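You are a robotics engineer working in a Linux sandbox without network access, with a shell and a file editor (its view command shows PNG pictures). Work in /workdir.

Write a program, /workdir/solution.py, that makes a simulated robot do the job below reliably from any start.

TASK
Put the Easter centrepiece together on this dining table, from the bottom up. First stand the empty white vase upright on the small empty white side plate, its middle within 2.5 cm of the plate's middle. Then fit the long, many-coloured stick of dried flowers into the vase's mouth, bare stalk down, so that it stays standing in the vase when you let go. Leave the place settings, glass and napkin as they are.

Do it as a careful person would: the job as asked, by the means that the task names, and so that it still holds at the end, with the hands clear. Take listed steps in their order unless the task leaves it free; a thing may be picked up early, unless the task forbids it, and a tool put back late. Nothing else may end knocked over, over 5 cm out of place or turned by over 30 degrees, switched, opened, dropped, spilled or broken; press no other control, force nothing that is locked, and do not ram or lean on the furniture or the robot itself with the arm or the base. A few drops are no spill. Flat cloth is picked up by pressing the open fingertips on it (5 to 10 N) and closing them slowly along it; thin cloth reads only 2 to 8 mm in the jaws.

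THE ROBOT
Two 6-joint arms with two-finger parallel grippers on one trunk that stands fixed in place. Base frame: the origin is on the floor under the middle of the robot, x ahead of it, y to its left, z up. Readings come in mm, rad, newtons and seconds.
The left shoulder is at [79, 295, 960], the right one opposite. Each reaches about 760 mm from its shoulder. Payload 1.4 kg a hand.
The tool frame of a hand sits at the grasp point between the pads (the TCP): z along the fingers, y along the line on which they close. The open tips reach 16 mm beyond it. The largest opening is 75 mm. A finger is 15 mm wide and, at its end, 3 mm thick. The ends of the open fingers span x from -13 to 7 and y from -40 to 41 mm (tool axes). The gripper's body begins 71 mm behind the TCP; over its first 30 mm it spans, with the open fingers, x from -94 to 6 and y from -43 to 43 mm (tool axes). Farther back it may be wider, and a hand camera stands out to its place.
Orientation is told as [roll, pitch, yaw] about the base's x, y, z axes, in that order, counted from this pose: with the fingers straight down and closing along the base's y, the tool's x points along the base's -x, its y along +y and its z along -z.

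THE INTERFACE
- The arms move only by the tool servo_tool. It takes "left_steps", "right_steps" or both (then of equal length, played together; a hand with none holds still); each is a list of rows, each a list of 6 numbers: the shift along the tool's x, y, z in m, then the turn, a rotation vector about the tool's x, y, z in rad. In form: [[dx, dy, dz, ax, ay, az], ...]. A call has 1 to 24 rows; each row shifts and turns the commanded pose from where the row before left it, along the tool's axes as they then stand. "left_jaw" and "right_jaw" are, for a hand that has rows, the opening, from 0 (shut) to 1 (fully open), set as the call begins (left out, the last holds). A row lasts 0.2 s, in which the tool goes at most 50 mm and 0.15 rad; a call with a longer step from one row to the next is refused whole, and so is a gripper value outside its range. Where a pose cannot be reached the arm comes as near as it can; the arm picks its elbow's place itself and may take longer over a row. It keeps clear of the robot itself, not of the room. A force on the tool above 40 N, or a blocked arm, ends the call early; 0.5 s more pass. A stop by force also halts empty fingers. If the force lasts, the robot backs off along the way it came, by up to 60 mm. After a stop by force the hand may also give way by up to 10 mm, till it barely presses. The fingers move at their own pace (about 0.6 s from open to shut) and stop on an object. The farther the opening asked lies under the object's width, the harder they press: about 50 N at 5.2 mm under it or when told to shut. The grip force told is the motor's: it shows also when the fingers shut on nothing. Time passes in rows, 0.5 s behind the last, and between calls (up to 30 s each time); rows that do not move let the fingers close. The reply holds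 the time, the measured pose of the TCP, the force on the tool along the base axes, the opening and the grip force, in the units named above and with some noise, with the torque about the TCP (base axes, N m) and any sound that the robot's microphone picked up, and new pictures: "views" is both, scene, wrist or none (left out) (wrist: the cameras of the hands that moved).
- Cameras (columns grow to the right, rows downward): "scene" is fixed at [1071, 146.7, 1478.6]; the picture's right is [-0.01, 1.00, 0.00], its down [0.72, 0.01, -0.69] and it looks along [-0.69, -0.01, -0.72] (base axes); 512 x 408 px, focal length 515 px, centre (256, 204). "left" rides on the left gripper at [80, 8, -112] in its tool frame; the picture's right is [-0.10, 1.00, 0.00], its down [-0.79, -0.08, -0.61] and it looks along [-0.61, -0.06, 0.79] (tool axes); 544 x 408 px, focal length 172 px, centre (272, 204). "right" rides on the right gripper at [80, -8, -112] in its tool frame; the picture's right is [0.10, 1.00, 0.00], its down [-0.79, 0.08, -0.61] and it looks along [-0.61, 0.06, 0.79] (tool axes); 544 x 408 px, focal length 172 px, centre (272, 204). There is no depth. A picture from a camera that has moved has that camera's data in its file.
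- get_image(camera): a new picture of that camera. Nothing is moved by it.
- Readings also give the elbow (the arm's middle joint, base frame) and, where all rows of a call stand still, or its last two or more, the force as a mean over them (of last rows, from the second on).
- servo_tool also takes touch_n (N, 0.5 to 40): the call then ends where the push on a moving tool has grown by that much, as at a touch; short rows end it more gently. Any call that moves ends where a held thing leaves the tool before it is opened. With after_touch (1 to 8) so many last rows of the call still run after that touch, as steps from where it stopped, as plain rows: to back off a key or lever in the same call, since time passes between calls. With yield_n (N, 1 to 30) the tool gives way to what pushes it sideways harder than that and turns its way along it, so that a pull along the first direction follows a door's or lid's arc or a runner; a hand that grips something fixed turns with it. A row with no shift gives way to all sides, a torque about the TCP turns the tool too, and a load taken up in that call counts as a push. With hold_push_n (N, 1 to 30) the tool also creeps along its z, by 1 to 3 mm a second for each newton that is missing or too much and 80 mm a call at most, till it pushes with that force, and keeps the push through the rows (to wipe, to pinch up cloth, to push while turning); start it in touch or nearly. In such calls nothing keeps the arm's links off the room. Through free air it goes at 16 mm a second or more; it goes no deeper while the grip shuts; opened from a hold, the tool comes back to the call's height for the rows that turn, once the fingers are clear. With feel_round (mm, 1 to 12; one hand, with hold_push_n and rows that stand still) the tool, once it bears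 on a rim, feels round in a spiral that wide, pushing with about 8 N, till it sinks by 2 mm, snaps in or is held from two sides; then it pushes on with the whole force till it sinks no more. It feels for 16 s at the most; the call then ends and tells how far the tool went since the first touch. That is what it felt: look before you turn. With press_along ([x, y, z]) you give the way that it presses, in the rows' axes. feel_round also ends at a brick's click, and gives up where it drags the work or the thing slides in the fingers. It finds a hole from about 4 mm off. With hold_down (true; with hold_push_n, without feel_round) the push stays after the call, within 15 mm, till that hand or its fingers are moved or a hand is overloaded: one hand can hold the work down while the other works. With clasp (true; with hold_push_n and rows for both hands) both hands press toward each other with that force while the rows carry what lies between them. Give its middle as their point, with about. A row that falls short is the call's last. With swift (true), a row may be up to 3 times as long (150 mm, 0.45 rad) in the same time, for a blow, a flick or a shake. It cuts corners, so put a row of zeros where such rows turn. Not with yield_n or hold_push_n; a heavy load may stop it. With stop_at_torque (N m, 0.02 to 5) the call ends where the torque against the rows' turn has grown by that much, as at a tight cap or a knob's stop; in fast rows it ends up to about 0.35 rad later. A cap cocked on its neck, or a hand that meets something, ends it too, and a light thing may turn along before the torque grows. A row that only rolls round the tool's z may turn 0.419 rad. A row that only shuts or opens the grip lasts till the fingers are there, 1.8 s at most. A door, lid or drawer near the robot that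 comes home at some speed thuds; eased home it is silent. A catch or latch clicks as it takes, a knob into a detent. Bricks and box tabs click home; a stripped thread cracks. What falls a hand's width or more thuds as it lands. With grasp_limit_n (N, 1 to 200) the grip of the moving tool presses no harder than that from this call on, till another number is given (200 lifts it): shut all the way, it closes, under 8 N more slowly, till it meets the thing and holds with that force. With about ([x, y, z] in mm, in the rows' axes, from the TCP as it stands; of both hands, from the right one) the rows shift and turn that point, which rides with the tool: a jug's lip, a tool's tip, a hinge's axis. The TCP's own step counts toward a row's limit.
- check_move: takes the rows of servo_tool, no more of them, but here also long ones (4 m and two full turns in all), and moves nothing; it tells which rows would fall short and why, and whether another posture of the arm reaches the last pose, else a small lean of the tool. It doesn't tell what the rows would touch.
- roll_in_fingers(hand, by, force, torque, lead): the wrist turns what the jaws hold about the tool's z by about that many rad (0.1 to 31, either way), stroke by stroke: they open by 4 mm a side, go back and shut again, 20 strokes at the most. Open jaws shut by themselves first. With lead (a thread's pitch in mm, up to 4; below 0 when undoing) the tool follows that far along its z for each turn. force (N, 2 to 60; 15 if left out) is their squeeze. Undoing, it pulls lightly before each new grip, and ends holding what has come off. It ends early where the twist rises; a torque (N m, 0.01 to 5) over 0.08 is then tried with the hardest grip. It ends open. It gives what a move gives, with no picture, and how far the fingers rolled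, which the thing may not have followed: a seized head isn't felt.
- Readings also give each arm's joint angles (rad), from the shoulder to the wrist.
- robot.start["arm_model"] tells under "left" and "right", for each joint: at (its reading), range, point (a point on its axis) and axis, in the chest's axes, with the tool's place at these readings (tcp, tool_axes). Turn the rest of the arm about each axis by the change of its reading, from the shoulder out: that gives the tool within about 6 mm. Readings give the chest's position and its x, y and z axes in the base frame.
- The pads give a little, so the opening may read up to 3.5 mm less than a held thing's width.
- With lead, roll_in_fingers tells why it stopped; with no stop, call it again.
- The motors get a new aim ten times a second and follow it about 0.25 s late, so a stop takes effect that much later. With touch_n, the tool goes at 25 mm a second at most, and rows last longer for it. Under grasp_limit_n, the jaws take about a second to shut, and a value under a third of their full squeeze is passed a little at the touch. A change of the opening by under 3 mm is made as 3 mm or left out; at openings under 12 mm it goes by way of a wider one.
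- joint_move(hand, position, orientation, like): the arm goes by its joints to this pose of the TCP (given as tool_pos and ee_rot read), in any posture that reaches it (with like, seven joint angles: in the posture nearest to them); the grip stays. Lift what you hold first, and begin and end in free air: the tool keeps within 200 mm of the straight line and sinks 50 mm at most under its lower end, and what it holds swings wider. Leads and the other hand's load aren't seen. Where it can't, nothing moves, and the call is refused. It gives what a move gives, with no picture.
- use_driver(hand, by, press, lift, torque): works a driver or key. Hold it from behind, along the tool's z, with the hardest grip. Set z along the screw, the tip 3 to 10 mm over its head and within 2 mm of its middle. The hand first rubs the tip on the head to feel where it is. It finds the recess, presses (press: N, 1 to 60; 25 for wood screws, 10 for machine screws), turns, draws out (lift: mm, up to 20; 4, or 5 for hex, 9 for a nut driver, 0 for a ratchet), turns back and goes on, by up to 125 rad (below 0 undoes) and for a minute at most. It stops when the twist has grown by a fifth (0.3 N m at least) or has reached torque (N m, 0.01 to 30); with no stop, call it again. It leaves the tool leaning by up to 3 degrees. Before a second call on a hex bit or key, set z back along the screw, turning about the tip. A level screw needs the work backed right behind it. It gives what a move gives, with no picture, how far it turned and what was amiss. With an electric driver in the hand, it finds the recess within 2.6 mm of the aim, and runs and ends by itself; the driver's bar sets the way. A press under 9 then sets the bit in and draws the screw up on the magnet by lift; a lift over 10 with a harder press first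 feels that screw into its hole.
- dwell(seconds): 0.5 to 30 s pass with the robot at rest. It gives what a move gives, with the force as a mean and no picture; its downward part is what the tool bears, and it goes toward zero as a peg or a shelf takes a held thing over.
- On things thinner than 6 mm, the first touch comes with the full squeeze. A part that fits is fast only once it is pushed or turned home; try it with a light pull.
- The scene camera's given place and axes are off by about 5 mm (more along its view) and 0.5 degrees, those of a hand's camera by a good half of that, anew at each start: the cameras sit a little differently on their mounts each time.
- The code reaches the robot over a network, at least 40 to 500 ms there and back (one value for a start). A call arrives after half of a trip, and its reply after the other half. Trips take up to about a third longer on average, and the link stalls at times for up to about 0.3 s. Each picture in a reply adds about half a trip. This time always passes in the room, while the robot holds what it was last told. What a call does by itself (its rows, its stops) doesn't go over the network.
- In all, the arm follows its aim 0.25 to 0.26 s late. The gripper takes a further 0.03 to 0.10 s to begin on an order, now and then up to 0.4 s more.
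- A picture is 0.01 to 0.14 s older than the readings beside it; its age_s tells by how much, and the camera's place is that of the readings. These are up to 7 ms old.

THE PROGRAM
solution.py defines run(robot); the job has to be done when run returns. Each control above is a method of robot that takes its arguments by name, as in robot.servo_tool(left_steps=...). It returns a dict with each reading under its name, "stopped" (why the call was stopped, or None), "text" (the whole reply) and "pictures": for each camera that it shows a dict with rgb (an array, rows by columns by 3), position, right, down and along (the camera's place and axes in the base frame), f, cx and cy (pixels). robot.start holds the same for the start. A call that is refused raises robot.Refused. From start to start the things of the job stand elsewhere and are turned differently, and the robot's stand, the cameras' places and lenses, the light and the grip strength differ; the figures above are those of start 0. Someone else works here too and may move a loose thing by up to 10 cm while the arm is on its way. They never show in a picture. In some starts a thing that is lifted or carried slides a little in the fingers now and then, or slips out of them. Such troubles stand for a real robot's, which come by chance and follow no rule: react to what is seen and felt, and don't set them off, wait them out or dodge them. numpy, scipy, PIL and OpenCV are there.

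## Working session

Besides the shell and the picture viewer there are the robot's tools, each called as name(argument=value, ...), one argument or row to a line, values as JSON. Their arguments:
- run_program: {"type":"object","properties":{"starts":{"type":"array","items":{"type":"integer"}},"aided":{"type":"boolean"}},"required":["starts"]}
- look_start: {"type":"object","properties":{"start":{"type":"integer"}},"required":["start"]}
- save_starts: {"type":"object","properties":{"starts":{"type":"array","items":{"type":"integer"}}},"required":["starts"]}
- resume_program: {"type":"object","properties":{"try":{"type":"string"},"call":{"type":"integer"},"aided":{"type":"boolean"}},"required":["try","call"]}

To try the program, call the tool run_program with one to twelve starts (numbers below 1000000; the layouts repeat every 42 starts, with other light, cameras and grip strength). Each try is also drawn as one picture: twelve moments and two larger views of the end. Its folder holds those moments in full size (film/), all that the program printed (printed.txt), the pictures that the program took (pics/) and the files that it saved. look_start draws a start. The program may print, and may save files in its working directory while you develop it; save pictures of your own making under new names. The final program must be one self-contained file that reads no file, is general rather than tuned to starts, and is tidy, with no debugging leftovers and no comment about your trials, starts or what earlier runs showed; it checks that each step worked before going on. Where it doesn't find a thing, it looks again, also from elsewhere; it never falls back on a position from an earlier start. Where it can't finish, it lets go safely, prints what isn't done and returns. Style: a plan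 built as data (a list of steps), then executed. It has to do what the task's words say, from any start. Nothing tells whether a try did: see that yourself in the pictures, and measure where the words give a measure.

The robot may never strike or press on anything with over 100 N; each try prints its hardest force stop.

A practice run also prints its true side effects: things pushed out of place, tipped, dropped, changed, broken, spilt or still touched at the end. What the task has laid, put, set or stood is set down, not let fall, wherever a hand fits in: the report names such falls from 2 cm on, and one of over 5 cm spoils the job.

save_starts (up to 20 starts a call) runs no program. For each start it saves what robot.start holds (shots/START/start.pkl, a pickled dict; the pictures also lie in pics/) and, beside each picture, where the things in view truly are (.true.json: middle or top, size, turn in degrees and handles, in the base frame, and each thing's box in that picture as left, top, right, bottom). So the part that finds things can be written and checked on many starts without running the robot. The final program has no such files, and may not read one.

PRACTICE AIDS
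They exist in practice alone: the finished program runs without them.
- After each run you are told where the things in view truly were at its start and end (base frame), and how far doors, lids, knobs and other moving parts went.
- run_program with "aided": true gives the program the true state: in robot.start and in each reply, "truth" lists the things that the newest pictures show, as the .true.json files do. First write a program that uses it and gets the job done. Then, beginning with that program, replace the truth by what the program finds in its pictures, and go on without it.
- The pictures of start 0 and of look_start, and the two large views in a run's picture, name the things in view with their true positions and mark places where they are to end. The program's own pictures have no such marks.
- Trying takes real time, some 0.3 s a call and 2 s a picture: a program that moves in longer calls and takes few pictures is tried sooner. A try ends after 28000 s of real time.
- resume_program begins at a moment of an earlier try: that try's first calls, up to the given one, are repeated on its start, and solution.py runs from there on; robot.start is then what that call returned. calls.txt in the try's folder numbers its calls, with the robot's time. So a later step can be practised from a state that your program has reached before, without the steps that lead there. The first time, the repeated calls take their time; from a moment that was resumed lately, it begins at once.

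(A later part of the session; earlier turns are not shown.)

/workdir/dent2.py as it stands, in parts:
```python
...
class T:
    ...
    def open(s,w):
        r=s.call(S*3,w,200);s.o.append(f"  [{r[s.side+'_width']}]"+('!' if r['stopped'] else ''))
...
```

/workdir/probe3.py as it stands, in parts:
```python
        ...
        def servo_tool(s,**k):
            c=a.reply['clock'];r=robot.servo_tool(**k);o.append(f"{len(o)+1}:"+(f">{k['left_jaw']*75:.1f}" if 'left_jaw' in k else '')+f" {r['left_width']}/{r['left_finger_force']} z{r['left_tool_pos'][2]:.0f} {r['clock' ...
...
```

run_program(
  starts=[187,188,189,190,191,192,193,194,195,196,197,198],
)

```text
start 187: the program ran to its end; ended at 244 s after 113 calls; force stops 0; side effects: none; picture: runs/131_start187/film.png
truly, at the start (base frame, mm): vase middle [641.0, 248.0, 820.0], turned -123.0 degrees; side plate middle [488.0, 7.0, 768.0], turned 135.0 degrees; dried flower palm middle [429.0, 82.0, 775.0], turned -135.0 degrees; tall glass middle [352.0, 146.0, 828.0], turned 135.0 degrees; folded daffodil napkin middle [374.0, 115.0, 837.0], turned -133.0 degrees; soup spoon middle [206.0, 294.0, 766.0], turned -42.0 degrees; boiled egg half middle [395.0, 380.0, 777.0], turned 39.0 degrees; soup plate middle [382.0, 393.0, 784.0], turned 126.0 degrees; glass charger plate middle [382.0, 396.0, 770.0], turned -154.0 degrees; sausage slice middle [386.0, 424.0, 773.0], turned 135.0 degrees; fork middle [490.0, 569.0, 766.0], turned -48.0 degrees
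truly, at the end (base frame, mm): vase middle [486.0, 4.0, 824.0], turned -143.0 degrees; side plate middle [488.0, 7.0, 768.0], turned 135.0 degrees; dried flower palm middle [510.0, 47.0, 930.0], turned 59.0 degrees; vase top [486.0, 4.0, 770.0], turned -143.0 degrees; boiled egg half middle [395.0, 380.0, 777.0], turned 39.0 degrees; soup plate middle [382.0, 393.0, 784.0], turned 126.0 degrees; glass charger plate middle [382.0, 396.0, 770.0], turned -154.0 degrees; sausage slice middle [386.0, 424.0, 773.0], turned 135.0 degrees; tall glass middle [352.0, 146.0, 828.0], turned 135.0 degrees; soup spoon middle [206.0, 294.0, 766.0], turned -42.0 degrees; folded daffodil napkin middle [374.0, 115.0, 837.0], turned -133.0 degrees; fork middle [490.0, 569.0, 766.0], turned -48.0 degrees; fork middle [682.0, -191.0, 766.0], turned 137.0 degrees

start 188: the program ran to its end; ended at 281 s after 127 calls; force stops 0; side effects: none; picture: runs/131_start188/film.png
truly, at the start (base frame, mm): vase middle [668.0, 204.0, 820.0], turned 147.0 degrees; side plate middle [488.0, -64.0, 768.0], turned 135.0 degrees; dried flower palm middle [429.0, 12.0, 775.0], turned -135.0 degrees; boiled egg half middle [395.0, 309.0, 777.0], turned 39.0 degrees; soup plate middle [382.0, 322.0, 784.0], turned 126.0 degrees; glass charger plate middle [382.0, 325.0, 770.0], turned -154.0 degrees; sausage slice middle [386.0, 353.0, 773.0], turned 135.0 degrees; folded daffodil napkin middle [374.0, 45.0, 837.0], turned -133.0 degrees; tall glass middle [352.0, 76.0, 828.0], turned 135.0 degrees; soup spoon middle [206.0, 223.0, 766.0], turned -42.0 degrees; fork middle [490.0, 498.0, 766.0], turned -48.0 degrees; fork middle [682.0, -262.0, 766.0], turned 137.0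 degrees
truly, at the end (base frame, mm): vase middle [486.0, -67.0, 826.0], turned 133.0 degrees; side plate middle [487.0, -64.0, 768.0], turned 135.0 degrees; dried flower palm middle [529.0, -30.0, 926.0], turned 41.0 degrees; vase top [485.0, -68.0, 771.0], turned 133.0 degrees; boiled egg half middle [395.0, 309.0, 777.0], turned 39.0 degrees; soup plate middle [382.0, 322.0, 784.0], turned 126.0 degrees; glass charger plate middle [382.0, 325.0, 770.0], turned -154.0 degrees; sausage slice middle [386.0, 353.0, 773.0], turned 135.0 degrees; tall glass middle [352.0, 76.0, 828.0], turned 135.0 degrees; folded daffodil napkin middle [374.0, 45.0, 837.0], turned -133.0 degrees; soup spoon middle [206.0, 223.0, 766.0], turned -42.0 degrees; fork middle [490.0, 498.0, 766.0], turned -48.0 degrees; fork middle [682.0, -262.0, 766.0], turned 137.0 degrees

start 189: the program ran to its end; ended at 234 s after 114 calls; force stops 0; side effects: none; picture: runs/131_start189/film.png
truly, at the start (base frame, mm): vase middle [646.0, 177.0, 820.0], turned 34.0 degrees; side plate middle [488.0, -64.0, 768.0], turned 135.0 degrees; dried flower palm middle [429.0, 12.0, 775.0], turned -135.0 degrees; tall glass middle [352.0, 76.0, 828.0], turned 135.0 degrees; boiled egg half middle [395.0, 309.0, 777.0], turned 39.0 degrees; soup plate middle [382.0, 322.0, 784.0], turned 126.0 degrees; soup spoon middle [206.0, 223.0, 766.0], turned -42.0 degrees; glass charger plate middle [382.0, 325.0, 770.0], turned -154.0 degrees; folded daffodil napkin middle [374.0, 45.0, 837.0], turned -133.0 degrees; sausage slice middle [386.0, 353.0, 773.0], turned 135.0 degrees; fork middle [490.0, 498.0, 766.0], turned -48.0 degrees; fork middle [682.0, -262.0, 766.0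], turned 137.0 degrees
truly, at the end (base frame, mm): vase middle [488.0, -67.0, 824.0], turned 19.0 degrees; side plate middle [488.0, -64.0, 768.0], turned 135.0 degrees; dried flower palm middle [524.0, -33.0, 930.0], turned 42.0 degrees; vase top [488.0, -67.0, 770.0], turned 19.0 degrees; boiled egg half middle [395.0, 309.0, 777.0], turned 39.0 degrees; soup plate middle [382.0, 322.0, 784.0], turned 126.0 degrees; glass charger plate middle [382.0, 325.0, 770.0], turned -154.0 degrees; sausage slice middle [386.0, 353.0, 773.0], turned 135.0 degrees; tall glass middle [352.0, 76.0, 828.0], turned 135.0 degrees; folded daffodil napkin middle [374.0, 45.0, 837.0], turned -133.0 degrees; fork middle [490.0, 498.0, 766.0], turned -48.0 degrees; soup spoon middle [206.0, 223.0, 766.0], turned -42.0 degrees; fork middle [682.0, -262.0, 766.0], turned 137.0 degrees; tall glass middle [789.0, 504.0, 828.0], turned 135.0 degrees; folded daffodil napkin middle [817.0, 485.0, 837.0], turned -140.0 degrees

start 190: the program ran to its end; ended at 240 s after 124 calls; force stops 0; side effects: none; picture: runs/131_start190/film.png
truly, at the start (base frame, mm): vase middle [598.0, 199.0, 820.0], turned 140.0 degrees; side plate middle [453.0, -28.0, 768.0], turned 135.0 degrees; dried flower palm middle [394.0, 47.0, 775.0], turned -135.0 degrees; tall glass middle [317.0, 111.0, 828.0], turned 135.0 degrees; folded daffodil napkin middle [338.0, 80.0, 837.0], turned -133.0 degrees; boiled egg half middle [360.0, 344.0, 777.0], turned 39.0 degrees; soup plate middle [346.0, 357.0, 784.0], turned 126.0 degrees; soup spoon middle [171.0, 258.0, 766.0], turned -42.0 degrees; glass charger plate middle [346.0, 361.0, 770.0], turned -154.0 degrees; sausage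 slice middle [351.0, 388.0, 773.0], turned 135.0 degrees; fork middle [455.0, 534.0, 766.0], turned -48.0 degrees
truly, at the end (base frame, mm): vase middle [455.0, -31.0, 824.0], turned 117.0 degrees; side plate middle [453.0, -28.0, 768.0], turned 135.0 degrees; dried flower palm middle [490.0, 8.0, 928.0], turned 43.0 degrees; vase top [455.0, -31.0, 770.0], turned 117.0 degrees; boiled egg half middle [360.0, 344.0, 777.0], turned 39.0 degrees; soup plate middle [346.0, 357.0, 784.0], turned 126.0 degrees; glass charger plate middle [346.0, 361.0, 770.0], turned -154.0 degrees; sausage slice middle [351.0, 388.0, 773.0], turned 135.0 degrees; tall glass middle [317.0, 111.0, 828.0], turned 135.0 degrees; folded daffodil napkin middle [338.0, 80.0, 837.0], turned -133.0 degrees; fork middle [455.0, 534.0, 766.0], turned -48.0 degrees; soup spoon middle [171.0, 258.0, 766.0], turned -42.0 degrees; fork middle [647.0, -226.0, 766.0], turned 137.0 degrees; tall glass middle [753.0, 540.0, 828.0], turned 135.0 degrees; folded daffodil napkin middle [782.0, 520.0, 837.0], turned -140.0 degrees

start 191: the program ran to its end; ended at 274 s after 123 calls; force stops 0; side effects: none; picture: runs/131_start191/film.png
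truly, at the start (base frame, mm): vase middle [584.0, 202.0, 820.0], turned 45.0 degrees; side plate middle [453.0, -28.0, 768.0], turned 135.0 degrees; dried flower palm middle [394.0, 47.0, 775.0], turned -135.0 degrees; tall glass middle [317.0, 111.0, 828.0], turned 135.0 degrees; folded daffodil napkin middle [338.0, 80.0, 837.0], turned -133.0 degrees; soup spoon middle [171.0, 258.0, 766.0], turned -42.0 degrees; boiled egg half middle [360.0, 344.0, 777.0], turned 39.0 degrees; soup plate middle [346.0, 357.0, 784.0], turned 126.0 degrees; glass charger plate middle [346.0, 361.0, 770.0], turned -154.0 degrees; sausage slice middle [351.0, 388.0, 773.0], turned 135.0 degrees
truly, at the end (base frame, mm): vase middle [453.0, -32.0, 824.0], turned 28.0 degrees; side plate middle [453.0, -28.0, 768.0], turned 135.0 degrees; dried flower palm middle [493.0, 3.0, 927.0], turned 39.0 degrees; vase top [453.0, -32.0, 770.0], turned 28.0 degrees; boiled egg half middle [360.0, 344.0, 777.0], turned 39.0 degrees; soup plate middle [346.0, 357.0, 784.0], turned 126.0 degrees; glass charger plate middle [346.0, 361.0, 770.0], turned -154.0 degrees; sausage slice middle [351.0, 388.0, 773.0], turned 135.0 degrees; tall glass middle [317.0, 111.0, 828.0], turned 135.0 degrees; folded daffodil napkin middle [338.0, 80.0, 837.0], turned -133.0 degrees; soup spoon middle [171.0, 258.0, 766.0], turned -42.0 degrees; fork middle [455.0, 534.0, 766.0], turned -48.0 degrees; fork middle [647.0, -226.0, 766.0], turned 137.0 degrees; tall glass middle [753.0, 540.0, 828.0], turned 135.0 degrees
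Setback: the vase is no longer where it was

start 192: the program ran to its end; ended at 278 s after 125 calls; force stops 0; side effects: none; picture: runs/131_start192/film.png
truly, at the start (base frame, mm): vase middle [646.0, 250.0, 820.0], turned -52.0 degrees; side plate middle [453.0, -28.0, 768.0], turned 135.0 degrees; dried flower palm middle [394.0, 47.0, 775.0], turned -135.0 degrees; folded daffodil napkin middle [338.0, 80.0, 837.0], turned -133.0 degrees; tall glass middle [317.0, 111.0, 828.0], turned 135.0 degrees; boiled egg half middle [360.0, 344.0, 777.0], turned 39.0 degrees; soup plate middle [346.0, 357.0, 784.0], turned 126.0 degrees; soup spoon middle [171.0, 258.0, 766.0], turned -42.0 degrees; glass charger plate middle [346.0, 361.0, 770.0], turned -154.0 degrees; sausage slice middle [351.0, 388.0, 773.0], turned 135.0 degrees; fork middle [455.0, 534.0, 766.0], turned -48.0 degrees; fork middle [647.0, -226.0, 766.0], turned 137.0 degrees
truly, at the end (base frame, mm): vase middle [457.0, -32.0, 827.0], turned -75.0 degrees; side plate middle [453.0, -28.0, 768.0], turned 135.0 degrees; dried flower palm middle [424.0, -71.0, 932.0], turned -133.0 degrees; vase top [460.0, -34.0, 773.0], turned -75.0 degrees; boiled egg half middle [360.0, 344.0, 777.0], turned 39.0 degrees; soup plate middle [346.0, 357.0, 784.0], turned 126.0 degrees; glass charger plate middle [346.0, 361.0, 770.0], turned -154.0 degrees; sausage slice middle [351.0, 388.0, 773.0], turned 135.0 degrees; tall glass middle [317.0, 111.0, 828.0], turned 135.0 degrees; folded daffodil napkin middle [338.0, 80.0, 837.0], turned -133.0 degrees; fork middle [455.0, 534.0, 766.0], turned -48.0 degrees; soup spoon middle [171.0, 258.0, 766.0], turned -42.0 degrees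; fork middle [647.0, -226.0, 766.0], turned 137.0 degrees; tall glass middle [753.0, 540.0, 828.0], turned 135.0 degrees; folded daffodil napkin middle [782.0, 520.0, 837.0], turned -140.0 degrees

start 193: the program ran to its end; ended at 294 s after 144 calls; force stops 0; side effects: none; picture: runs/131_start193/film.png
truly, at the start (base frame, mm): vase middle [635.0, 163.0, 820.0], turned -38.0 degrees; side plate middle [488.0, -64.0, 768.0], turned 135.0 degrees; dried flower palm middle [429.0, 12.0, 775.0], turned -135.0 degrees; tall glass middle [352.0, 76.0, 828.0], turned 135.0 degrees; folded daffodil napkin middle [374.0, 45.0, 837.0], turned -133.0 degrees; soup spoon middle [206.0, 223.0, 766.0], turned -42.0 degrees; boiled egg half middle [395.0, 309.0, 777.0], turned 39.0 degrees; soup plate middle [382.0, 322.0, 784.0], turned 126.0 degrees; glass charger plate middle [382.0, 325.0, 770.0], turned -154.0 degrees; sausage slice middle [386.0, 353.0, 773.0], turned 135.0 degrees
truly, at the end (base frame, mm): vase middle [490.0, -66.0, 826.0], turned -47.0 degrees; side plate middle [488.0, -64.0, 768.0], turned 135.0 degrees; dried flower palm middle [535.0, -47.0, 932.0], turned 27.0 degrees; boiled egg half middle [395.0, 309.0, 777.0], turned 39.0 degrees; soup plate middle [382.0, 322.0, 784.0], turned 126.0 degrees; glass charger plate middle [382.0, 325.0, 770.0], turned -154.0 degrees; sausage slice middle [386.0, 353.0, 773.0], turned 135.0 degrees; tall glass middle [352.0, 76.0, 828.0], turned 135.0 degrees; folded daffodil napkin middle [374.0, 45.0, 837.0], turned -133.0 degrees; fork middle [490.0, 498.0, 766.0], turned -48.0 degrees; fork middle [682.0, -262.0, 766.0], turned 137.0 degrees; soup spoon middle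 [206.0, 223.0, 766.0], turned -42.0 degrees; tall glass middle [789.0, 504.0, 828.0], turned 135.0 degrees; folded daffodil napkin middle [817.0, 485.0, 837.0], turned -140.0 degrees; sausage slice middle [794.0, -57.0, 773.0], turned 135.0 degrees
Setback: the vase is no longer where it was

start 194: the program ran to its end; ended at 246 s after 124 calls; force stops 0; side effects: none; picture: runs/131_start194/film.png
truly, at the start (base frame, mm): vase middle [709.0, 291.0, 820.0], turned 138.0 degrees; side plate middle [488.0, 7.0, 768.0], turned 135.0 degrees; dried flower palm middle [429.0, 82.0, 775.0], turned -135.0 degrees; tall glass middle [352.0, 146.0, 828.0], turned 135.0 degrees; soup spoon middle [206.0, 294.0, 766.0], turned -42.0 degrees; folded daffodil napkin middle [374.0, 115.0, 837.0], turned -133.0 degrees; boiled egg half middle [395.0, 380.0, 777.0], turned 39.0 degrees; soup plate middle [382.0, 393.0, 784.0], turned 126.0 degrees; glass charger plate middle [382.0, 396.0, 770.0], turned -154.0 degrees; sausage slice middle [386.0, 424.0, 773.0], turned 135.0 degrees; fork middle [490.0, 569.0, 766.0], turned -48.0 degrees
truly, at the end (base frame, mm): vase middle [490.0, 3.0, 824.0], turned 123.0 degrees; side plate middle [488.0, 7.0, 768.0], turned 135.0 degrees; dried flower palm middle [535.0, 32.0, 926.0], turned 34.0 degrees; vase top [490.0, 3.0, 770.0], turned 123.0 degrees; boiled egg half middle [395.0, 380.0, 777.0], turned 39.0 degrees; soup plate middle [382.0, 393.0, 784.0], turned 126.0 degrees; glass charger plate middle [382.0, 396.0, 770.0], turned -154.0 degrees; sausage slice middle [386.0, 424.0, 773.0], turned 135.0 degrees; tall glass middle [352.0, 146.0, 828.0], turned 135.0 degrees; soup spoon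 middle [206.0, 294.0, 766.0], turned -42.0 degrees; folded daffodil napkin middle [374.0, 115.0, 837.0], turned -133.0 degrees; fork middle [490.0, 569.0, 766.0], turned -48.0 degrees; fork middle [682.0, -191.0, 766.0], turned 137.0 degrees

start 195: the program ran to its end; ended at 293 s after 130 calls; force stops 0; side effects: none; picture: runs/131_start195/film.png
truly, at the start (base frame, mm): vase middle [631.0, 179.0, 820.0], turned 146.0 degrees; side plate middle [488.0, -64.0, 768.0], turned 135.0 degrees; dried flower palm middle [429.0, 12.0, 775.0], turned -135.0 degrees; folded daffodil napkin middle [374.0, 45.0, 837.0], turned -133.0 degrees; boiled egg half middle [395.0, 309.0, 777.0], turned 39.0 degrees; soup plate middle [382.0, 322.0, 784.0], turned 126.0 degrees; tall glass middle [352.0, 76.0, 828.0], turned 135.0 degrees; soup spoon middle [206.0, 223.0, 766.0], turned -42.0 degrees; glass charger plate middle [382.0, 325.0, 770.0], turned -154.0 degrees; sausage slice middle [386.0, 353.0, 773.0], turned 135.0 degrees; fork middle [490.0, 498.0, 766.0], turned -48.0 degrees
truly, at the end (base frame, mm): vase middle [487.0, -65.0, 824.0], turned 123.0 degrees; side plate middle [488.0, -64.0, 768.0], turned 135.0 degrees; dried flower palm middle [529.0, -32.0, 926.0], turned 37.0 degrees; vase top [487.0, -65.0, 770.0], turned 123.0 degrees; boiled egg half middle [395.0, 309.0, 777.0], turned 39.0 degrees; soup plate middle [382.0, 322.0, 784.0], turned 126.0 degrees; glass charger plate middle [382.0, 325.0, 770.0], turned -154.0 degrees; sausage slice middle [386.0, 353.0, 773.0], turned 135.0 degrees; tall glass middle [352.0, 76.0, 828.0], turned 135.0 degrees; folded daffodil napkin middle [374.0, 45.0, 837.0],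 turned -133.0 degrees; fork middle [490.0, 498.0, 766.0], turned -48.0 degrees; fork middle [682.0, -262.0, 766.0], turned 137.0 degrees; soup spoon middle [206.0, 223.0, 766.0], turned -42.0 degrees; tall glass middle [789.0, 504.0, 828.0], turned 135.0 degrees; folded daffodil napkin middle [817.0, 485.0, 837.0], turned -140.0 degrees; sausage slice middle [794.0, -57.0, 773.0], turned 135.0 degrees

start 196: the program ran to its end; ended at 340 s after 134 calls; force stops 0; side effects: none; picture: runs/131_start196/film.png
truly, at the start (base frame, mm): vase middle [612.0, 217.0, 820.0], turned -34.0 degrees; side plate middle [453.0, -28.0, 768.0], turned 135.0 degrees; dried flower palm middle [394.0, 47.0, 775.0], turned -135.0 degrees; tall glass middle [317.0, 111.0, 828.0], turned 135.0 degrees; folded daffodil napkin middle [338.0, 80.0, 837.0], turned -133.0 degrees; boiled egg half middle [360.0, 344.0, 777.0], turned 39.0 degrees; soup plate middle [346.0, 357.0, 784.0], turned 126.0 degrees; soup spoon middle [171.0, 258.0, 766.0], turned -42.0 degrees; glass charger plate middle [346.0, 361.0, 770.0], turned -154.0 degrees; sausage slice middle [351.0, 388.0, 773.0], turned 135.0 degrees; fork middle [455.0, 534.0, 766.0], turned -48.0 degrees; fork middle [647.0, -226.0, 766.0], turned 137.0 degrees
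truly, at the end (base frame, mm): vase middle [454.0, -28.0, 824.0], turned -61.0 degrees; side plate middle [453.0, -28.0, 768.0], turned 135.0 degrees; dried flower palm middle [432.0, -76.0, 927.0], turned -116.0 degrees; vase top [454.0, -28.0, 770.0], turned -61.0 degrees; boiled egg half middle [360.0, 344.0, 777.0], turned 39.0 degrees; soup plate middle [346.0, 357.0, 784.0], turned 126.0 degrees; glass charger plate middle [346.0, 361.0, 770.0], turned -154.0 degrees; sausage slice middle [351.0, 388.0, 773.0], turned 135.0 degrees; tall glass middle [317.0, 111.0, 828.0], turned 135.0 degrees; folded daffodil napkin middle [338.0, 80.0, 837.0], turned -133.0 degrees; fork middle [455.0, 534.0, 766.0], turned -48.0 degrees; soup spoon middle [171.0, 258.0, 766.0], turned -42.0 degrees; fork middle [647.0, -226.0, 766.0], turned 137.0 degrees; tall glass middle [753.0, 540.0, 828.0], turned 135.0 degrees; folded daffodil napkin middle [782.0, 520.0, 837.0], turned -140.0 degrees

start 197: the program ran to its end; ended at 285 s after 118 calls; force stops 0; side effects: none; picture: runs/131_start197/film.png
truly, at the start (base frame, mm): vase middle [622.0, 233.0, 820.0], turned 45.0 degrees; side plate middle [453.0, -28.0, 768.0], turned 135.0 degrees; dried flower palm middle [394.0, 47.0, 775.0], turned -135.0 degrees; vase top [622.0, 233.0, 766.0], turned 45.0 degrees; tall glass middle [317.0, 111.0, 828.0], turned 135.0 degrees; folded daffodil napkin middle [338.0, 80.0, 837.0], turned -133.0 degrees; boiled egg half middle [360.0, 344.0, 777.0], turned 39.0 degrees; soup plate middle [346.0, 357.0, 784.0], turned 126.0 degrees; soup spoon middle [171.0, 258.0, 766.0], turned -42.0 degrees; glass charger plate middle [346.0, 361.0, 770.0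], turned -154.0 degrees; sausage slice middle [351.0, 388.0, 773.0], turned 135.0 degrees; fork middle [455.0, 534.0, 766.0], turned -48.0 degrees
truly, at the end (base frame, mm): vase middle [456.0, -28.0, 824.0], turned 23.0 degrees; side plate middle [453.0, -28.0, 768.0], turned 135.0 degrees; dried flower palm middle [488.0, 15.0, 928.0], turned 50.0 degrees; vase top [456.0, -29.0, 770.0], turned 23.0 degrees; boiled egg half middle [360.0, 344.0, 777.0], turned 39.0 degrees; soup plate middle [346.0, 357.0, 784.0], turned 126.0 degrees; glass charger plate middle [346.0, 361.0, 770.0], turned -154.0 degrees; sausage slice middle [351.0, 388.0, 773.0], turned 135.0 degrees; tall glass middle [317.0, 111.0, 828.0], turned 135.0 degrees; folded daffodil napkin middle [338.0, 80.0, 837.0], turned -133.0 degrees; soup spoon middle [171.0, 258.0, 766.0], turned -42.0 degrees; fork middle [455.0, 534.0, 766.0], turned -48.0 degrees; fork middle [647.0, -226.0, 766.0], turned 137.0 degrees

start 198: the program ran to its end; ended at 262 s after 133 calls; force stops 0; side effects: none; picture: runs/131_start198/film.png
truly, at the start (base frame, mm): vase middle [781.0, 228.0, 820.0], turned -137.0 degrees; side plate middle [559.0, -64.0, 768.0], turned 135.0 degrees; dried flower palm middle [500.0, 12.0, 775.0], turned -135.0 degrees; vase top [781.0, 228.0, 766.0], turned -137.0 degrees; soup spoon middle [277.0, 223.0, 766.0], turned -42.0 degrees; tall glass middle [423.0, 76.0, 828.0], turned 135.0 degrees; folded daffodil napkin middle [444.0, 45.0, 837.0], turned -133.0 degrees; soup plate middle [452.0, 322.0, 784.0], turned 126.0 degrees; boiled egg half middle [466.0, 309.0, 777.0], turned 39.0 degrees; glass charger plate middle [453.0, 325.0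, 770.0], turned -154.0 degrees; sausage slice middle [457.0, 353.0, 773.0], turned 135.0 degrees
truly, at the end (base frame, mm): vase middle [558.0, -64.0, 824.0], turned 175.0 degrees; side plate middle [559.0, -64.0, 768.0], turned 135.0 degrees; dried flower palm middle [602.0, -33.0, 927.0], turned 34.0 degrees; vase top [558.0, -64.0, 770.0], turned 175.0 degrees; boiled egg half middle [466.0, 309.0, 777.0], turned 39.0 degrees; soup plate middle [452.0, 322.0, 784.0], turned 126.0 degrees; glass charger plate middle [453.0, 325.0, 770.0], turned -154.0 degrees; sausage slice middle [457.0, 353.0, 773.0], turned 135.0 degrees; tall glass middle [423.0, 76.0, 828.0], turned 135.0 degrees; folded daffodil napkin middle [444.0, 45.0, 837.0], turned -133.0 degrees; fork middle [561.0, 498.0, 766.0], turned -48.0 degrees; soup spoon middle [277.0, 223.0, 766.0], turned -42.0 degrees; fork middle [753.0, -262.0, 766.0], turned 137.0 degrees; tall glass middle [859.0, 504.0, 828.0], turned 135.0 degrees; folded daffodil napkin middle [888.0, 485.0, 837.0], turned -140.0 degrees
```

View /workdir/runs/131_start192/film.png

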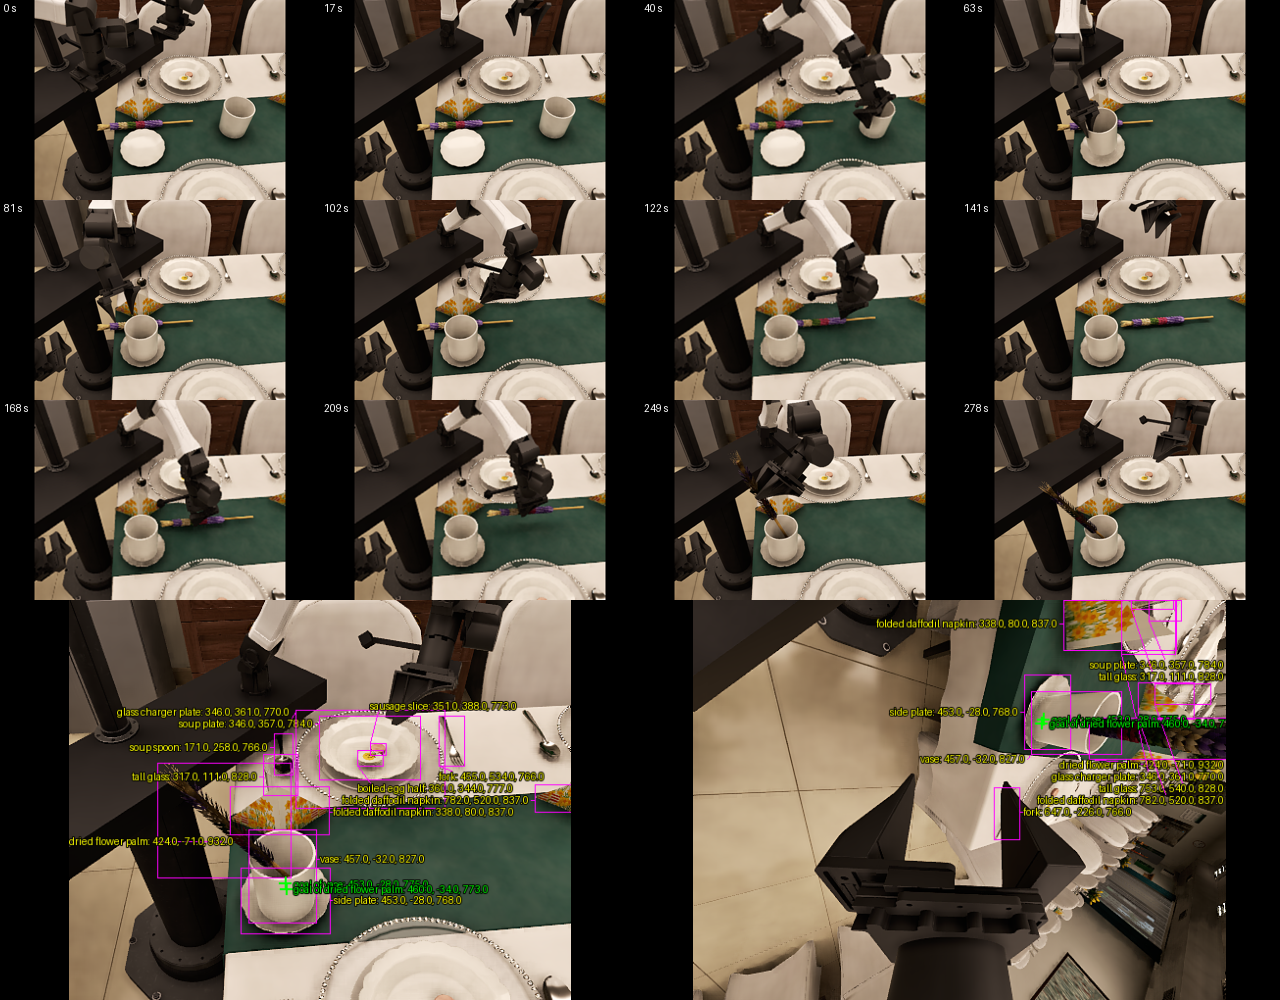

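```bash
cd /workdir; cat runs/131_start*/printed.txt | sort | uniq -c; cat runs/126_start*/printed.txt | sort | uniq -c; awk '{printf "%s:%.1f ", $1, $2-p; p=$2}' runs/131_start192/calls.txt; ls runs/131_start192/pics/*_scene.png | cut -d/ -f4 | cut -c1-3 | tr '\n' ' '
```

```text
      2 Setback: the vase is no longer where it was
      2 Setback: the fingers have too little hold on the stick
1:1.2 2:8.2 3:6.0 4:1.2 5:10.9 6:1.0 7:4.7 8:1.1 9:4.3 10:1.8 11:1.1 12:2.4 13:0.9 14:1.6 15:2.8 16:1.0 17:8.5 18:2.2 19:1.0 20:1.0 21:4.1 22:1.0 23:1.0 24:1.8 25:1.5 26:2.0 27:1.0 28:1.0 29:1.7 30:1.6 31:1.0 32:8.7 33:1.3 34:10.7 35:1.0 36:5.3 37:0.9 38:4.7 39:1.9 40:1.1 41:5.7 42:2.4 43:1.3 44:1.6 45:1.6 46:1.0 47:9.6 48:1.2 49:10.6 50:1.0 51:5.6 52:1.0 53:4.9 54:2.0 55:1.8 56:1.8 57:1.1 58:1.2 59:1.5 60:1.0 61:1.0 62:1.5 63:1.0 64:1.0 65:1.0 66:1.0 67:1.2 68:1.6 69:1.5 70:0.9 71:1.0 72:1.0 73:1.0 74:1.4 75:1.5 76:1.1 77:0.9 78:1.0 79:1.1 80:1.5 81:1.5 82:1.0 83:1.0 84:1.0 85:1.4 86:1.0 87:1.0 88:0.9 89:1.6 90:1.0 91:1.0 92:1.0 93:1.2 94:1.0 95:0.9 96:1.0 97:1.2 98:1.1 99:1.0 100:1.0 101:0.9 102:3.4 103:1.0 104:1.0 105:7.0 106:4.0 107:1.0 108:3.0 109:1.0 110:1.0 111:1.7 112:3.7 113:1.0 114:2.6 115:1.1 116:0.9 117:3.5 118:2.0 119:1.0 120:1.0 121:2.2 122:1.0 123:9.1 124:2.8 125:1.0 000 001 006 009 011 021 026 040 043 046 048 060 063 066 068 122 129 135 145 148 
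```

```bash
cd /workdir && for r in 087 088 089 090 093 094 099; do d=$(ls -d runs/${r}_*); echo "== $d: $(ls $d | tr '\n' ' ')"; [ -f $d/solution.py ] && tail -3 $d/solution.py | cut -c1-200; cut -c1-210 $d/dent.txt | head -7; done
```

```text
== runs/087_start209: calls.txt dent.txt film film.png pics printed.txt solution.py 
import sys;sys.path.insert(0,"/workdir")
from wedge import *
def run(robot): wedge(robot,[27.5,27,26.5,26,25.5],pics=True)
27.5: | z0.1 33.6/0.1 | z16.3 27.6/0.0([494.0, 15.0, 776.0], -133.0, 0) | z3.7 27.4/0.1 | F3 z-4.1 27.4/0.0 | F6 z-5.6 27.1/0.1 | F9 z-6.5 26.9/0.0 | ([500.0, 9.0, 775.0], -133.0, 3) | F0 z-3.5 27.4/0.3 | up z1
27: | z-2.3 34.3/0.1 | z15.9 27.4/0.0([492.0, 10.0, 775.0], -133.0, 3) | z-3.0 26.6/0.1 | F3 z-4.6 26.6/0.1 | F6 z-5.8 26.4/0.1 | F9 z-6.3 26.4/0.0 | ([496.0, 5.0, 775.0], -135.0, 4) | F0 z-3.5 26.6/0.3 | up z1
26.5: | z-0.6 33.6/0.1 | z16.1 26.6/0.0([489.0, 8.0, 775.0], -134.0, 3) | z1.4 26.6/0.0 | F3 z-4.3 26.6/0.1 | F6 z-5.5 26.4/0.2 | F9 z-6.2 26.4/0.1 | ([494.0, 4.0, 775.0], -136.0, 3) | F0 z-3.4 26.6/0.5 | up z1
26: | z-2.1 33.6/0.0 | z16.2 25.7/0.0([490.0, 6.0, 775.0], -134.0, 3) | z2.9 25.7/0.0 | F3 z-3.9 25.9/1.6 | F6 z-5.4 25.4/0.0 | F9 z-6.6 25.4/0.1 | ([495.0, 2.0, 775.0], -137.0, 4) | F0 z-3.5 25.7/0.1 | up z18.
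25.5: | z-2.3 33.6/0.0 | z15.8 25.7/0.1([488.0, 5.0, 775.0], -135.0, 3) | z2.9 25.9/0.7 | F3 z-4.5 25.9/0.4 | F6 z-5.7 25.7/0.0 | F9 z-6.4 25.4/0.0 | ([493.0, 1.0, 775.0], -136.0, 4) | F0 z-3.5 25.7/0.4 | up z1
== runs/088_start209: calls.txt dent.txt film film.png pics printed.txt solution.py 
import sys;sys.path.insert(0,"/workdir")
from wedge import *
def run(robot): wedge2(robot,[27.5,27,26.5],pics=True)
27.5: | z23.3 y7.3 27.6/0.2([500.0, 12.0, 775.0], -135.0, 0) | z24.3 y3.8 27.6/0.1 | z19.2 y1.5 27.6/0.0 | z15.4 y0.3 27.6/0.0 | z12.2 y-1.7 27.8/0.3 | z11.4 y-3.7 27.8/0.9 | z5.2 y-5.1 27.8/0.3 | z2.0 y-5.8 27
27: | z25.3 y4.9 26.9/0.1([499.0, 10.0, 776.0], -134.0, 0) | z27.4 y1.7 26.9/0.0 | z20.8 y0.3 26.9/0.1 | z15.7 y-0.4 26.9/0.0 | z13.0 y-1.7 26.9/0.3 | z12.4 y-4.0 26.9/1.1 | z11.1 y-5.9 26.9/0.6 | z4.2 y-6.3 27
26.5: | z27.4 y4.6 26.9/0.1([494.0, 11.0, 776.0], -134.0, 0) | z28.6 y1.4 26.9/0.1 | z23.2 y-1.6 26.9/0.0 | z17.6 y-0.6 26.9/0.1 | z15.3 y-3.1 26.9/0.0 | z11.7 y-4.7 26.9/0.7 | z11.3 y-6.2 26.9/0.1 | z0.2 y-4.9
== runs/089_start209: calls.txt dent.txt film film.png pics printed.txt solution.py 
import sys;sys.path.insert(0,"/workdir")
from wedge import *
def run(robot): trial(robot,[(2.5,0,0)],60)
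a23.8/4.6 a25.2/2.2 a24.7/2.3 a24.2/2.9 a25.0/2.3 a22.3/5.4 a24.7/2.6 a26.2/1.5 a23.5/3.2 a23.5/4.1 a(18.5/0.3)17.8/6.0* a22.3/2.3* a26.2/2.4 a22.3/2.4 a22.1/2.4 a22.8/1.5 STOP a25.2/1.4 a20.4/6.6 a22.8/5.3 a17
== runs/090_start213: calls.txt dent.txt film film.png pics printed.txt solution.py 
import sys;sys.path.insert(0,"/workdir")
from wedge import *
def run(robot): trial(robot,[(2.5,0,0)],60)
a23.7/3.5 a22.7/4.6 a22.7/4.5 a23.9/2.0 a24.6/2.3 a25.8/1.5 a23.0/4.0 a23.0/4.4 a23.7/2.5 a24.2/2.0 a22.5/5.0 a23.7/2.7 a23.4/3.0 a25.8/1.6 a23.9/2.7 a23.7/2.6 a20.4/4.3* a(19.0/1.6)19.6/4.7* a19.5/4.8 a20.9/2.
== runs/093_start209: calls.txt dent.txt film film.png pics printed.txt solution.py 
import sys;sys.path.insert(0,"/workdir")
from wedge import *
def run(robot): press(robot,[(16,2,50),(16,4,50),(20,3,50),(12.5,3,50),(16,3,-100),(16,3,100)],unroll=0.5)
([500.0, 12.0, 775.0], -135.0, 0) 19.39678330105829
16,2,50: | STOP the pose is out of reachz34.6 y-4.4 x-1 47.8/0.1 F[-0.7, -0.3, -2.3]
16,4,50: | STOP the pose is out of reachz34.9 y-4.6 x-1 15.6/0.0 F[1.7, 0.0, -1.9]
20,3,50: | STOP the pose is out of reachz34.9 y-4.6 x-1 15.6/0.0 F[1.4, 0.3, -2.5]
12.5,3,50: | STOP the pose is out of reachz37.7 y-3.6 x-1 19.7/0.1 F[-0.2, 0.9, -2.5]
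16,3,-100: | STOP the pose is out of reachz38.6 y-3.1 x-1 12.7/0.1 F[8.0, -0.6, 0.1]
16,3,100: | STOP the pose is out of reachz38.1 y-3.4 x-0 15.6/0.2 F[0.9, 0.5, -0.2]
== runs/094_start209: calls.txt dent.txt film film.png pics printed.txt solution.py 
import sys;sys.path.insert(0,"/workdir")
from wedge import *
def run(robot): press(robot,[(16,2,50),(16,4,50),(20,3,50),(12.5,3,50),(16,3,-100),(16,3,100)],unroll=0.0)
([500.0, 12.0, 775.0], -135.0, 0) 19.39678330105829
16,2,50: | z18.5 y-6.4 x-1 15.6/0.1 F[-7.0, 2.7, 2.3] | z15.9 y-6.3 x-1 15.8/0.1 F[-10.1, 3.9, 3.9] | z14.9 y-9.3 x17 15.8/0.4 F[-12.3, 1.8, 2.5] | STOP the pose is out of reachz14.9 y-9.3 x17 15.8/0.4 F[-12.3,
16,4,50: | STOP the pose is out of reachz17.8 y-8.0 x19 15.6/0.4 F[-12.2, 1.9, 1.0]
20,3,50: | STOP the pose is out of reachz18.1 y-7.8 x19 15.6/0.0 F[-7.9, 1.4, 2.3]
12.5,3,50: | STOP the pose is out of reachz19.0 y-7.5 x19 19.7/0.0 F[-6.0, 0.6, -0.5]
16,3,-100: | STOP the pose is out of reachz20.0 y-6.6 x18 12.7/0.1 F[-1.0, 0.1, 0.2]
16,3,100: | STOP the pose is out of reachz19.9 y-6.6 x18 15.6/0.1 F[0.2, -0.6, 0.5]
== runs/099_start127: calls.txt dent.txt film film.png pics printed.txt solution.py 
import sys;sys.path.insert(0,"/workdir")
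from tc import *
def run(robot): probe(robot)
still (0.0, 55.2, 0.1) (2.2, 28.4, 5.8) (3.0, 27.6, 2.7) (3.8, 27.6, 3.6) (4.6, 27.6, 3.6) (5.3, 27.6, 3.6) (6.1, 27.6, 2.8)
1mm (0.0, 54.8, 0.2) (1.8, 31.2, 3.3) (2.6, 27.6, 3.4) (3.4, 27.6, 3.3) (4.2, 27.6, 3.5) (5.0, 27.6, 3.2) (5.8, 27.6, 3.3)
-1mm (0.0, 54.4, 0.1) (2.0, 30.0, 2.2) (3.1, 29.6, 1.4) (4.2, 29.6, 1.4) (5.3, 29.6, 1.1) (6.3, 29.6, 1.5) (7.4, 29.6, 1.3)
2x (0.0, 54.4, 0.0) (1.3, 36.8, 0.0) (2.1, 30.8, 0.9) (2.9, 30.8, 0.4) (3.8, 30.8, 0.5) (4.6, 30.8, 0.5) (5.4, 30.8, 0.4)
right (0.0, 54.8, 0.0) (1.4, 36.8, 0.1) (2.2, 30.4, 13.2) (3.1, 27.6, 3.0) (3.9, 27.6, 3.7) (4.7, 27.6, 3.5) (5.5, 27.6, 3.5)
rot (0.0, 54.4, 0.0) (1.6, 32.4, 0.2) (2.4, 29.6, 1.3) (3.2, 29.6, 1.3) (4.0, 29.6, 1.2) (4.8, 29.6, 1.0) (5.6, 29.6, 0.6)
rot (0.0, 54.8, 0.0) (1.3, 36.8, 0.1) (2.0, 30.8, 1.2) (2.8, 30.8, 0.4) (3.6, 30.8, 0.7) (4.4, 30.8, 0.3) (5.2, 30.8, 0.5)
```

```bash
cd /workdir && for d in runs/0{63,64,65,66,67,68,69,70,71,72,73,74}_* runs/10{0,1,2}_*; do echo "== $d: $(tail -1 $d/solution.py | cut -c1-150)"; done; for r in 069 070 071 072; do echo == $r; cut -c1-330 runs/${r}_*/dent.txt | head -12; done
```

```text
== runs/063_start119: def run(robot): series(robot,[2.5],120,2)
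== runs/064_start101: def run(robot): series(robot,[2.5],120,2)
== runs/065_start119: def run(robot): series2(robot,[1,2],160,2)
== runs/066_start101: def run(robot): series2(robot,[1,2],160,2)
== runs/067_start101: def run(robot): stairs(robot,[200,7.5],100,2,1.8,0.3)
== runs/068_start101: def run(robot): stairs(robot,[200],110,2,2.1,0.3)
== runs/069_start119: def run(robot): saw(robot,200,30.1 if robot.start['clock']>300 else 28.7)
== runs/070_start101: def run(robot): saw(robot,200,30.1 if robot.start['clock']>300 else 28.7)
== runs/071_start119: def run(robot): saw2(robot,200,32.7 if robot.start['clock']>300 else 31,[3.6,3.6,4.6,4.6,5.6])
== runs/072_start101: def run(robot): saw2(robot,200,32.7 if robot.start['clock']>300 else 31,[3.6,3.6,4.6,4.6,5.6])
== runs/073_start119: def run(robot): soft(robot,50,1.7)
== runs/074_start101: def run(robot): soft(robot,50,1.7)
== runs/100_start127: def run(robot): series3(robot,[1])
== runs/101_start209: def run(robot): series3(robot,[1])
== runs/102_start209: def run(robot): ease(robot,40,1.5)
== 069
0.5 30.8/0.1>27.9/0.8,1.2 30.9/0.1>28.1/0.3,0.6 31.0/0.0>28.2/0.6,0.4 31.2/0.0>28.3/0.8,0.6 31.3/0.0>28.3/1.0,0.8 31.3/0.1>28.5/0.6,0.8 31.5/0.0>28.6/0.4,0.7 31.6/0.0>28.6/0.7,1.2 30.8/0.0>27.9/0.8,1.3 30.9/0.1>28.1/1.4,1.2
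1.0 31.0/0.0>28.2/0.4,0.5 30.1/0.0>27.4/1.5,1.6 30.4/0.1>27.8/0.6,1.1 30.8/0.2>27.8/0.7,1.4 30.9/0.0>28.1/0.7,0.8 31.0/0.0>28.2/0.8,0.5 31.2/0.1>28.3/0.2,0.9 30.3/0.1>27.4/1.5,1.2 30.4/0.0>27.8/1.3,1.6 30.8/0.1>27.9/1.3,0.5
1.5 29.8/0.1>27.1/1.9!,1.6 30.1/0.1>27.4/1.5!,0.9 30.4/0.1>27.6/1.0,1.5 30.6/0.1>27.8/1.2,0.9 29.8/0.0>27.1/1.7!,1.9 30.1/0.1>27.3/1.5,1.3 30.4/0.1>27.6/1.1,1.2 30.6/0.1>27.8/0.8,1.2 29.8/0.0>27.0/1.5,1.3 30.1/0.0>27.3/1.3,0.8
2.0 29.4/0.1>26.7/1.5!,2.3 29.7/0.1>27.0/1.5,1.4 30.0/0.1>27.1/1.6,1.2 29.2/0.4>26.7/0.1,0.8 29.7/0.0>26.8/0.1,0.5 29.8/0.1>26.8/0.0,0.1 29.8/0.1>26.8/0.1,0.0 29.8/0.0>26.8/0.7,0.0 29.8/0.1>26.8/0.3,0.1 29.8/0.1>26.8/0.1,0.1
2.5 28.9/0.0>25.9/0.1,0.4 28.9/0.1>26.1/0.7,0.3 29.1/0.1>26.1/0.7,0.7 29.1/0.1>26.2/0.5,0.0 29.2/0.1>26.2/0.6,0.6 29.2/0.1>26.2/0.3,0.3 29.2/0.0>26.4/0.0,0.7 29.4/0.1>26.4/0.1,0.1 29.4/0.0>26.6/0.1,0.8 29.5/0.0>26.6/0.2,0.4
3.0 28.5/0.1>25.6/0.5,1.0 28.6/0.0>25.6/0.4,0.7 28.6/0.0>25.8/0.4,0.6 28.8/0.0>25.9/0.0,0.1 28.9/0.1>25.9/0.5,0.4 28.9/0.1>25.9/0.6,0.1 28.9/0.1>26.1/1.0,0.5 29.1/0.2>26.2/0.8,0.1 29.2/0.1>26.2/0.3,0.5 29.2/0.0>26.2/0.4,0.5
== 070
0.5 33.0/0.2>30.1/1.0,0.4 33.2/0.0>30.3/0.7,0.5 32.1/0.1>29.4/1.0,0.7 32.5/0.0>29.6/0.6,1.0 32.5/0.1>29.8/0.6,0.8 32.6/0.1>29.8/0.8,0.7 32.8/0.1>29.9/1.2,0.7 33.0/0.1>30.1/0.5,0.7 33.2/0.1>30.3/0.2,0.2 32.1/0.0>29.4/0.9,0.9
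1.0 32.5/0.1>29.6/1.0,1.2 32.5/0.1>29.8/0.8,0.8 31.6/0.0>28.9/0.9,1.1 32.0/0.1>29.1/1.4,1.5 32.1/0.1>29.2/1.1,1.0 32.3/0.0>29.4/1.2,0.9 32.5/0.1>29.6/0.8,0.5 32.6/0.0>29.8/0.8,1.4 31.6/0.2>29.1/1.7,1.1 32.0/0.1>29.1/1.9,1.2
1.5 31.3/0.4>27.7/2.9,1.7 31.6/0.1>28.9/1.4,1.0 32.0/0.0>29.1/1.3,1.2 31.3/0.9>27.5/2.2,2.4 31.6/0.0>28.7/1.3,1.0 31.8/0.0>29.1/1.1,1.6 32.0/0.2>29.2/1.3,0.9 31.3/0.2>27.7/2.0,2.4 31.6/0.1>28.9/0.9,1.2 32.0/0.1>29.1/0.8,1.3
2.0 31.3/0.5>27.5/2.2,2.9 30.8/0.2>27.2/2.9,2.9 31.3/0.2>27.7/2.2,1.7 30.8/0.7>27.4/2.2,2.5 31.3/0.3>27.7/2.5,1.9 30.8/0.6>27.4/2.7,2.4 31.3/0.4>27.9/1.7,1.8 30.8/0.1>27.4/3.0,2.5 31.5/0.8>27.7/2.2,2.4 30.8/0.0>27.4/2.4,2.7
2.5 30.4/0.1>26.9/3.2,3.0 31.1/0.0>28.2/0.6,0.3 30.3/0.0>27.4/1.4,1.2 30.4/0.0>27.5/0.3,0.8 30.4/0.0>27.7/1.3,1.2 30.8/0.1>27.9/0.3,0.8 30.8/0.0>28.1/0.6,0.9 30.9/0.0>28.1/0.8,0.7 31.1/0.1>28.2/0.6,0.6 30.3/0.1>27.4/1.1,1.1
3.0 30.4/0.1>27.5/1.0,1.1 30.6/0.1>27.7/1.4,1.1 29.8/0.0>27.0/1.5,1.2 29.9/0.2>27.2/0.7,0.5 30.3/0.0>27.4/1.6,1.1 30.4/0.0>27.5/1.1,0.6 30.4/0.0>27.7/0.5,0.6 29.8/0.0>26.9/1.6,1.8 29.9/0.0>27.0/1.1,1.6 30.3/0.3>27.4/1.3,1.0
== 071
3.6 30.8/0.1>-3.8/1.2!,1.0 31.0/0.0>-3.9/1.4!,1.5 31.2/0.1>-3.8/1.2!,1.6 31.5/0.0>-3.9/0.9!,0.9 30.6/0.1>-3.8/1.0!,1.6 30.9/0.1>-3.8/1.0!,1.0 31.2/0.2>-3.8/1.3!,1.5 31.3/0.1>-3.7/1.0!,1.1 30.6/0.1>-3.8/1.7!,1.5 30.9/0.1>-3.8/1.4!,1.3 31.0/0.0>-3.6/0.8!,1.5 31.3/0.0>-3.7/1.3!,1.5
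3.6 30.6/0.0>-3.8/1.7!,1.4 30.9/0.1>-3.8/2.2!,0.9 31.0/0.0>-3.7/1.0!,1.1 31.3/0.0>-3.9/0.8!,1.0 30.4/0.0>-3.6/1.5!,1.7 30.8/0.1>-3.7/1.4!,1.3 31.0/0.1>-3.7/1.4!,1.6 31.3/0.1>-3.9/0.4!,1.2 30.4/0.0>-3.6/1.5!,1.9 30.8/0.0>-3.7/2.0!,1.5 31.0/0.0>-3.6/1.4!,1.4 31.3/0.1>-3.7/1.0!,0.9
4.6 30.6/0.0>-4.7/3.0!,2.5 31.0/0.1>-4.6/2.3!,1.9 31.3/0.0>-4.6/1.5!,2.7 30.8/0.1>-4.6/1.9!,3.1 31.0/0.1>-4.4/2.5!,1.7 30.4/0.1>-4.5/3.1,2.4 31.0/0.0>-4.6/2.4!,2.3 31.3/0.1>-4.6/1.0!,1.8 30.8/0.0>-4.7/2.0!,2.1 31.0/0.0>-4.4/2.5!,2.1 30.4/0.1>-4.5/2.6!,2.2 30.9/0.0>-4.7/1.6!,2.3
4.6 31.3/0.1>-4.6/1.8!,2.0 30.8/0.2>-4.7/2.7!,2.6 31.0/0.1>-4.4/2.1!,1.9 30.4/0.1>-4.5/2.3!,2.9 31.0/0.1>-4.8/1.7!,1.4 31.3/0.0>-4.6/1.3!,1.6 30.8/0.1>-4.7/2.6!,2.4 31.0/0.1>-4.4/2.0!,1.8 30.4/0.1>-4.5/2.8!,2.8 31.0/0.0>-4.8/1.8!,2.1 31.3/0.0>-4.6/2.0!,2.2 30.8/0.0>-4.7/2.1!,2.3
5.6 31.0/0.0>-5.4/3.3,3.2 30.6/0.0>-5.3/3.4,3.6 31.3/0.1>-5.5/2.8!,3.2 30.8/0.0>-5.5/3.3!,3.1 31.3/0.0>-5.5/2.2!,2.3 30.8/0.1>-5.5/2.8,3.3 31.3/0.0>-5.4/2.5,2.7 30.9/0.2>-5.4/3.6,2.9 30.4/0.0>-5.3/3.5,3.0 31.0/0.1>-5.4/2.8,3.0 30.8/0.1>-5.9/0.1!,0.8 30.9/0.0>-5.8/1.1,0.3
== 072
3.6 33.0/0.2>-3.8/1.5!,0.9 33.2/0.0>-3.8/1.1,1.3 32.5/0.0>-5.1/2.5!,2.8 32.3/0.1>-3.7/1.1!,1.4 32.6/0.0>-3.9/0.8!,1.6 32.8/0.0>-3.7/1.1!,1.0 33.0/0.1>-3.8/1.4,1.1 32.1/0.1>-5.1/2.8,3.0 33.2/0.1>-5.0/1.5,2.1 33.2/0.1>-4.0/1.1,0.8 32.3/0.0>-3.7/1.3!,1.4 32.6/0.0>-3.9/1.0!,1.1
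3.6 32.8/0.0>-3.7/1.5!,0.9 33.0/0.0>-3.8/1.4,0.8 32.1/0.1>-4.7/3.1,2.8 32.3/0.1>-3.7/1.8!,1.6 32.6/0.1>-3.9/1.3!,1.8 32.8/0.1>-3.7/1.2!,0.7 33.0/0.2>-3.8/1.4,1.2 33.2/0.0>-3.8/0.6,1.2 32.5/0.2>-5.1/2.2!,2.6 32.5/0.1>-3.8/1.0!,1.0 32.6/0.0>-4.5/1.9!,1.7 33.2/0.0>-4.0/0.7,1.1
4.6 32.3/0.0>-6.8/4.9!,28.6/1.8 32.8/0.0>-4.9/0.0,0.1 32.8/0.2>-4.9/0.1,0.1 32.8/0.0>-4.9/0.1,0.1 32.8/0.1>-4.9/0.0,0.0 32.8/0.0>-4.9/0.1,0.0 32.8/0.0>-4.9/0.0,0.0 32.8/0.0>-4.9/0.2,0.0 32.8/0.0>-4.9/0.1,0.1 32.8/0.0>-4.9/0.1,0.0 32.8/0.1>-4.9/0.2,0.0 32.8/0.1>-4.9/0.1,0.1
4.6 32.8/0.0>-4.9/0.0,0.0 32.8/0.0>-4.9/0.0,0.1 32.8/0.0>-4.9/0.0,0.0 32.8/0.1>-4.9/0.1,0.1 32.8/0.1>-4.9/0.0,0.0 32.8/0.2>-4.9/0.1,0.0 32.8/0.1>-4.9/0.1,0.0 32.8/0.0>-4.9/0.1,0.0 32.8/0.1>-4.9/0.1,0.1 32.8/0.0>-4.9/0.0,0.1 32.8/0.0>-4.9/0.0,0.0 32.8/0.0>-4.9/0.0,0.1
5.6 32.8/0.0>-5.9/0.4,0.2 33.0/0.0>-6.1/0.4,0.1 33.0/0.1>-6.1/0.2,0.0 33.0/0.0>-6.1/0.0,0.1 33.0/0.0>-6.1/0.0,0.0 33.0/0.0>-6.1/0.0,0.1 33.0/0.0>-6.1/0.1,0.2 33.0/0.1>-6.1/0.0,0.0 33.0/0.1>-6.1/0.1,0.1 33.0/0.1>-6.1/0.1,0.0 33.0/0.0>-6.1/0.1,0.0 33.0/0.0>-6.1/0.0,0.2
```

```bash
cd /workdir && cat > probe4.py <<'E'
import numpy as np
S=[[0.]*6]
def run(robot):
    out=open('dent.txt','w');r=robot.start
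    def order(d=None,lim=None):
        nonlocal r
        k={}
        if d is not None: k['left_jaw']=(r['left_width']+d)/75
        if lim: k['grasp_limit_n']=lim
        r=robot.servo_tool(left_steps=S,**k);return f"{r['left_width']}/{r['left_finger_force']}"
    for d in (-1.95,None,4,-3,-1.95,None,4,-3,-1.95,None,None,None,5): order(d)
    o=[]
    for k in range(70):
        a=order(-3);b=order(-1.95,2);f=r['left_finger_force'];w=r['left_width'];c=order();f=(f+r['left_finger_force'])/2
        o.append(f"{a}>{b},"+(c+'*' if abs(r['left_width']-w)>0.25 else str(r['left_finger_force'])))
        if r['left_width']<20: break
        order(5 if f<1.5 else 6,200)
    print(*o,file=out);out.flush();order(15)
E
cp probe4.py solution.py
```

```text
(no output)
```

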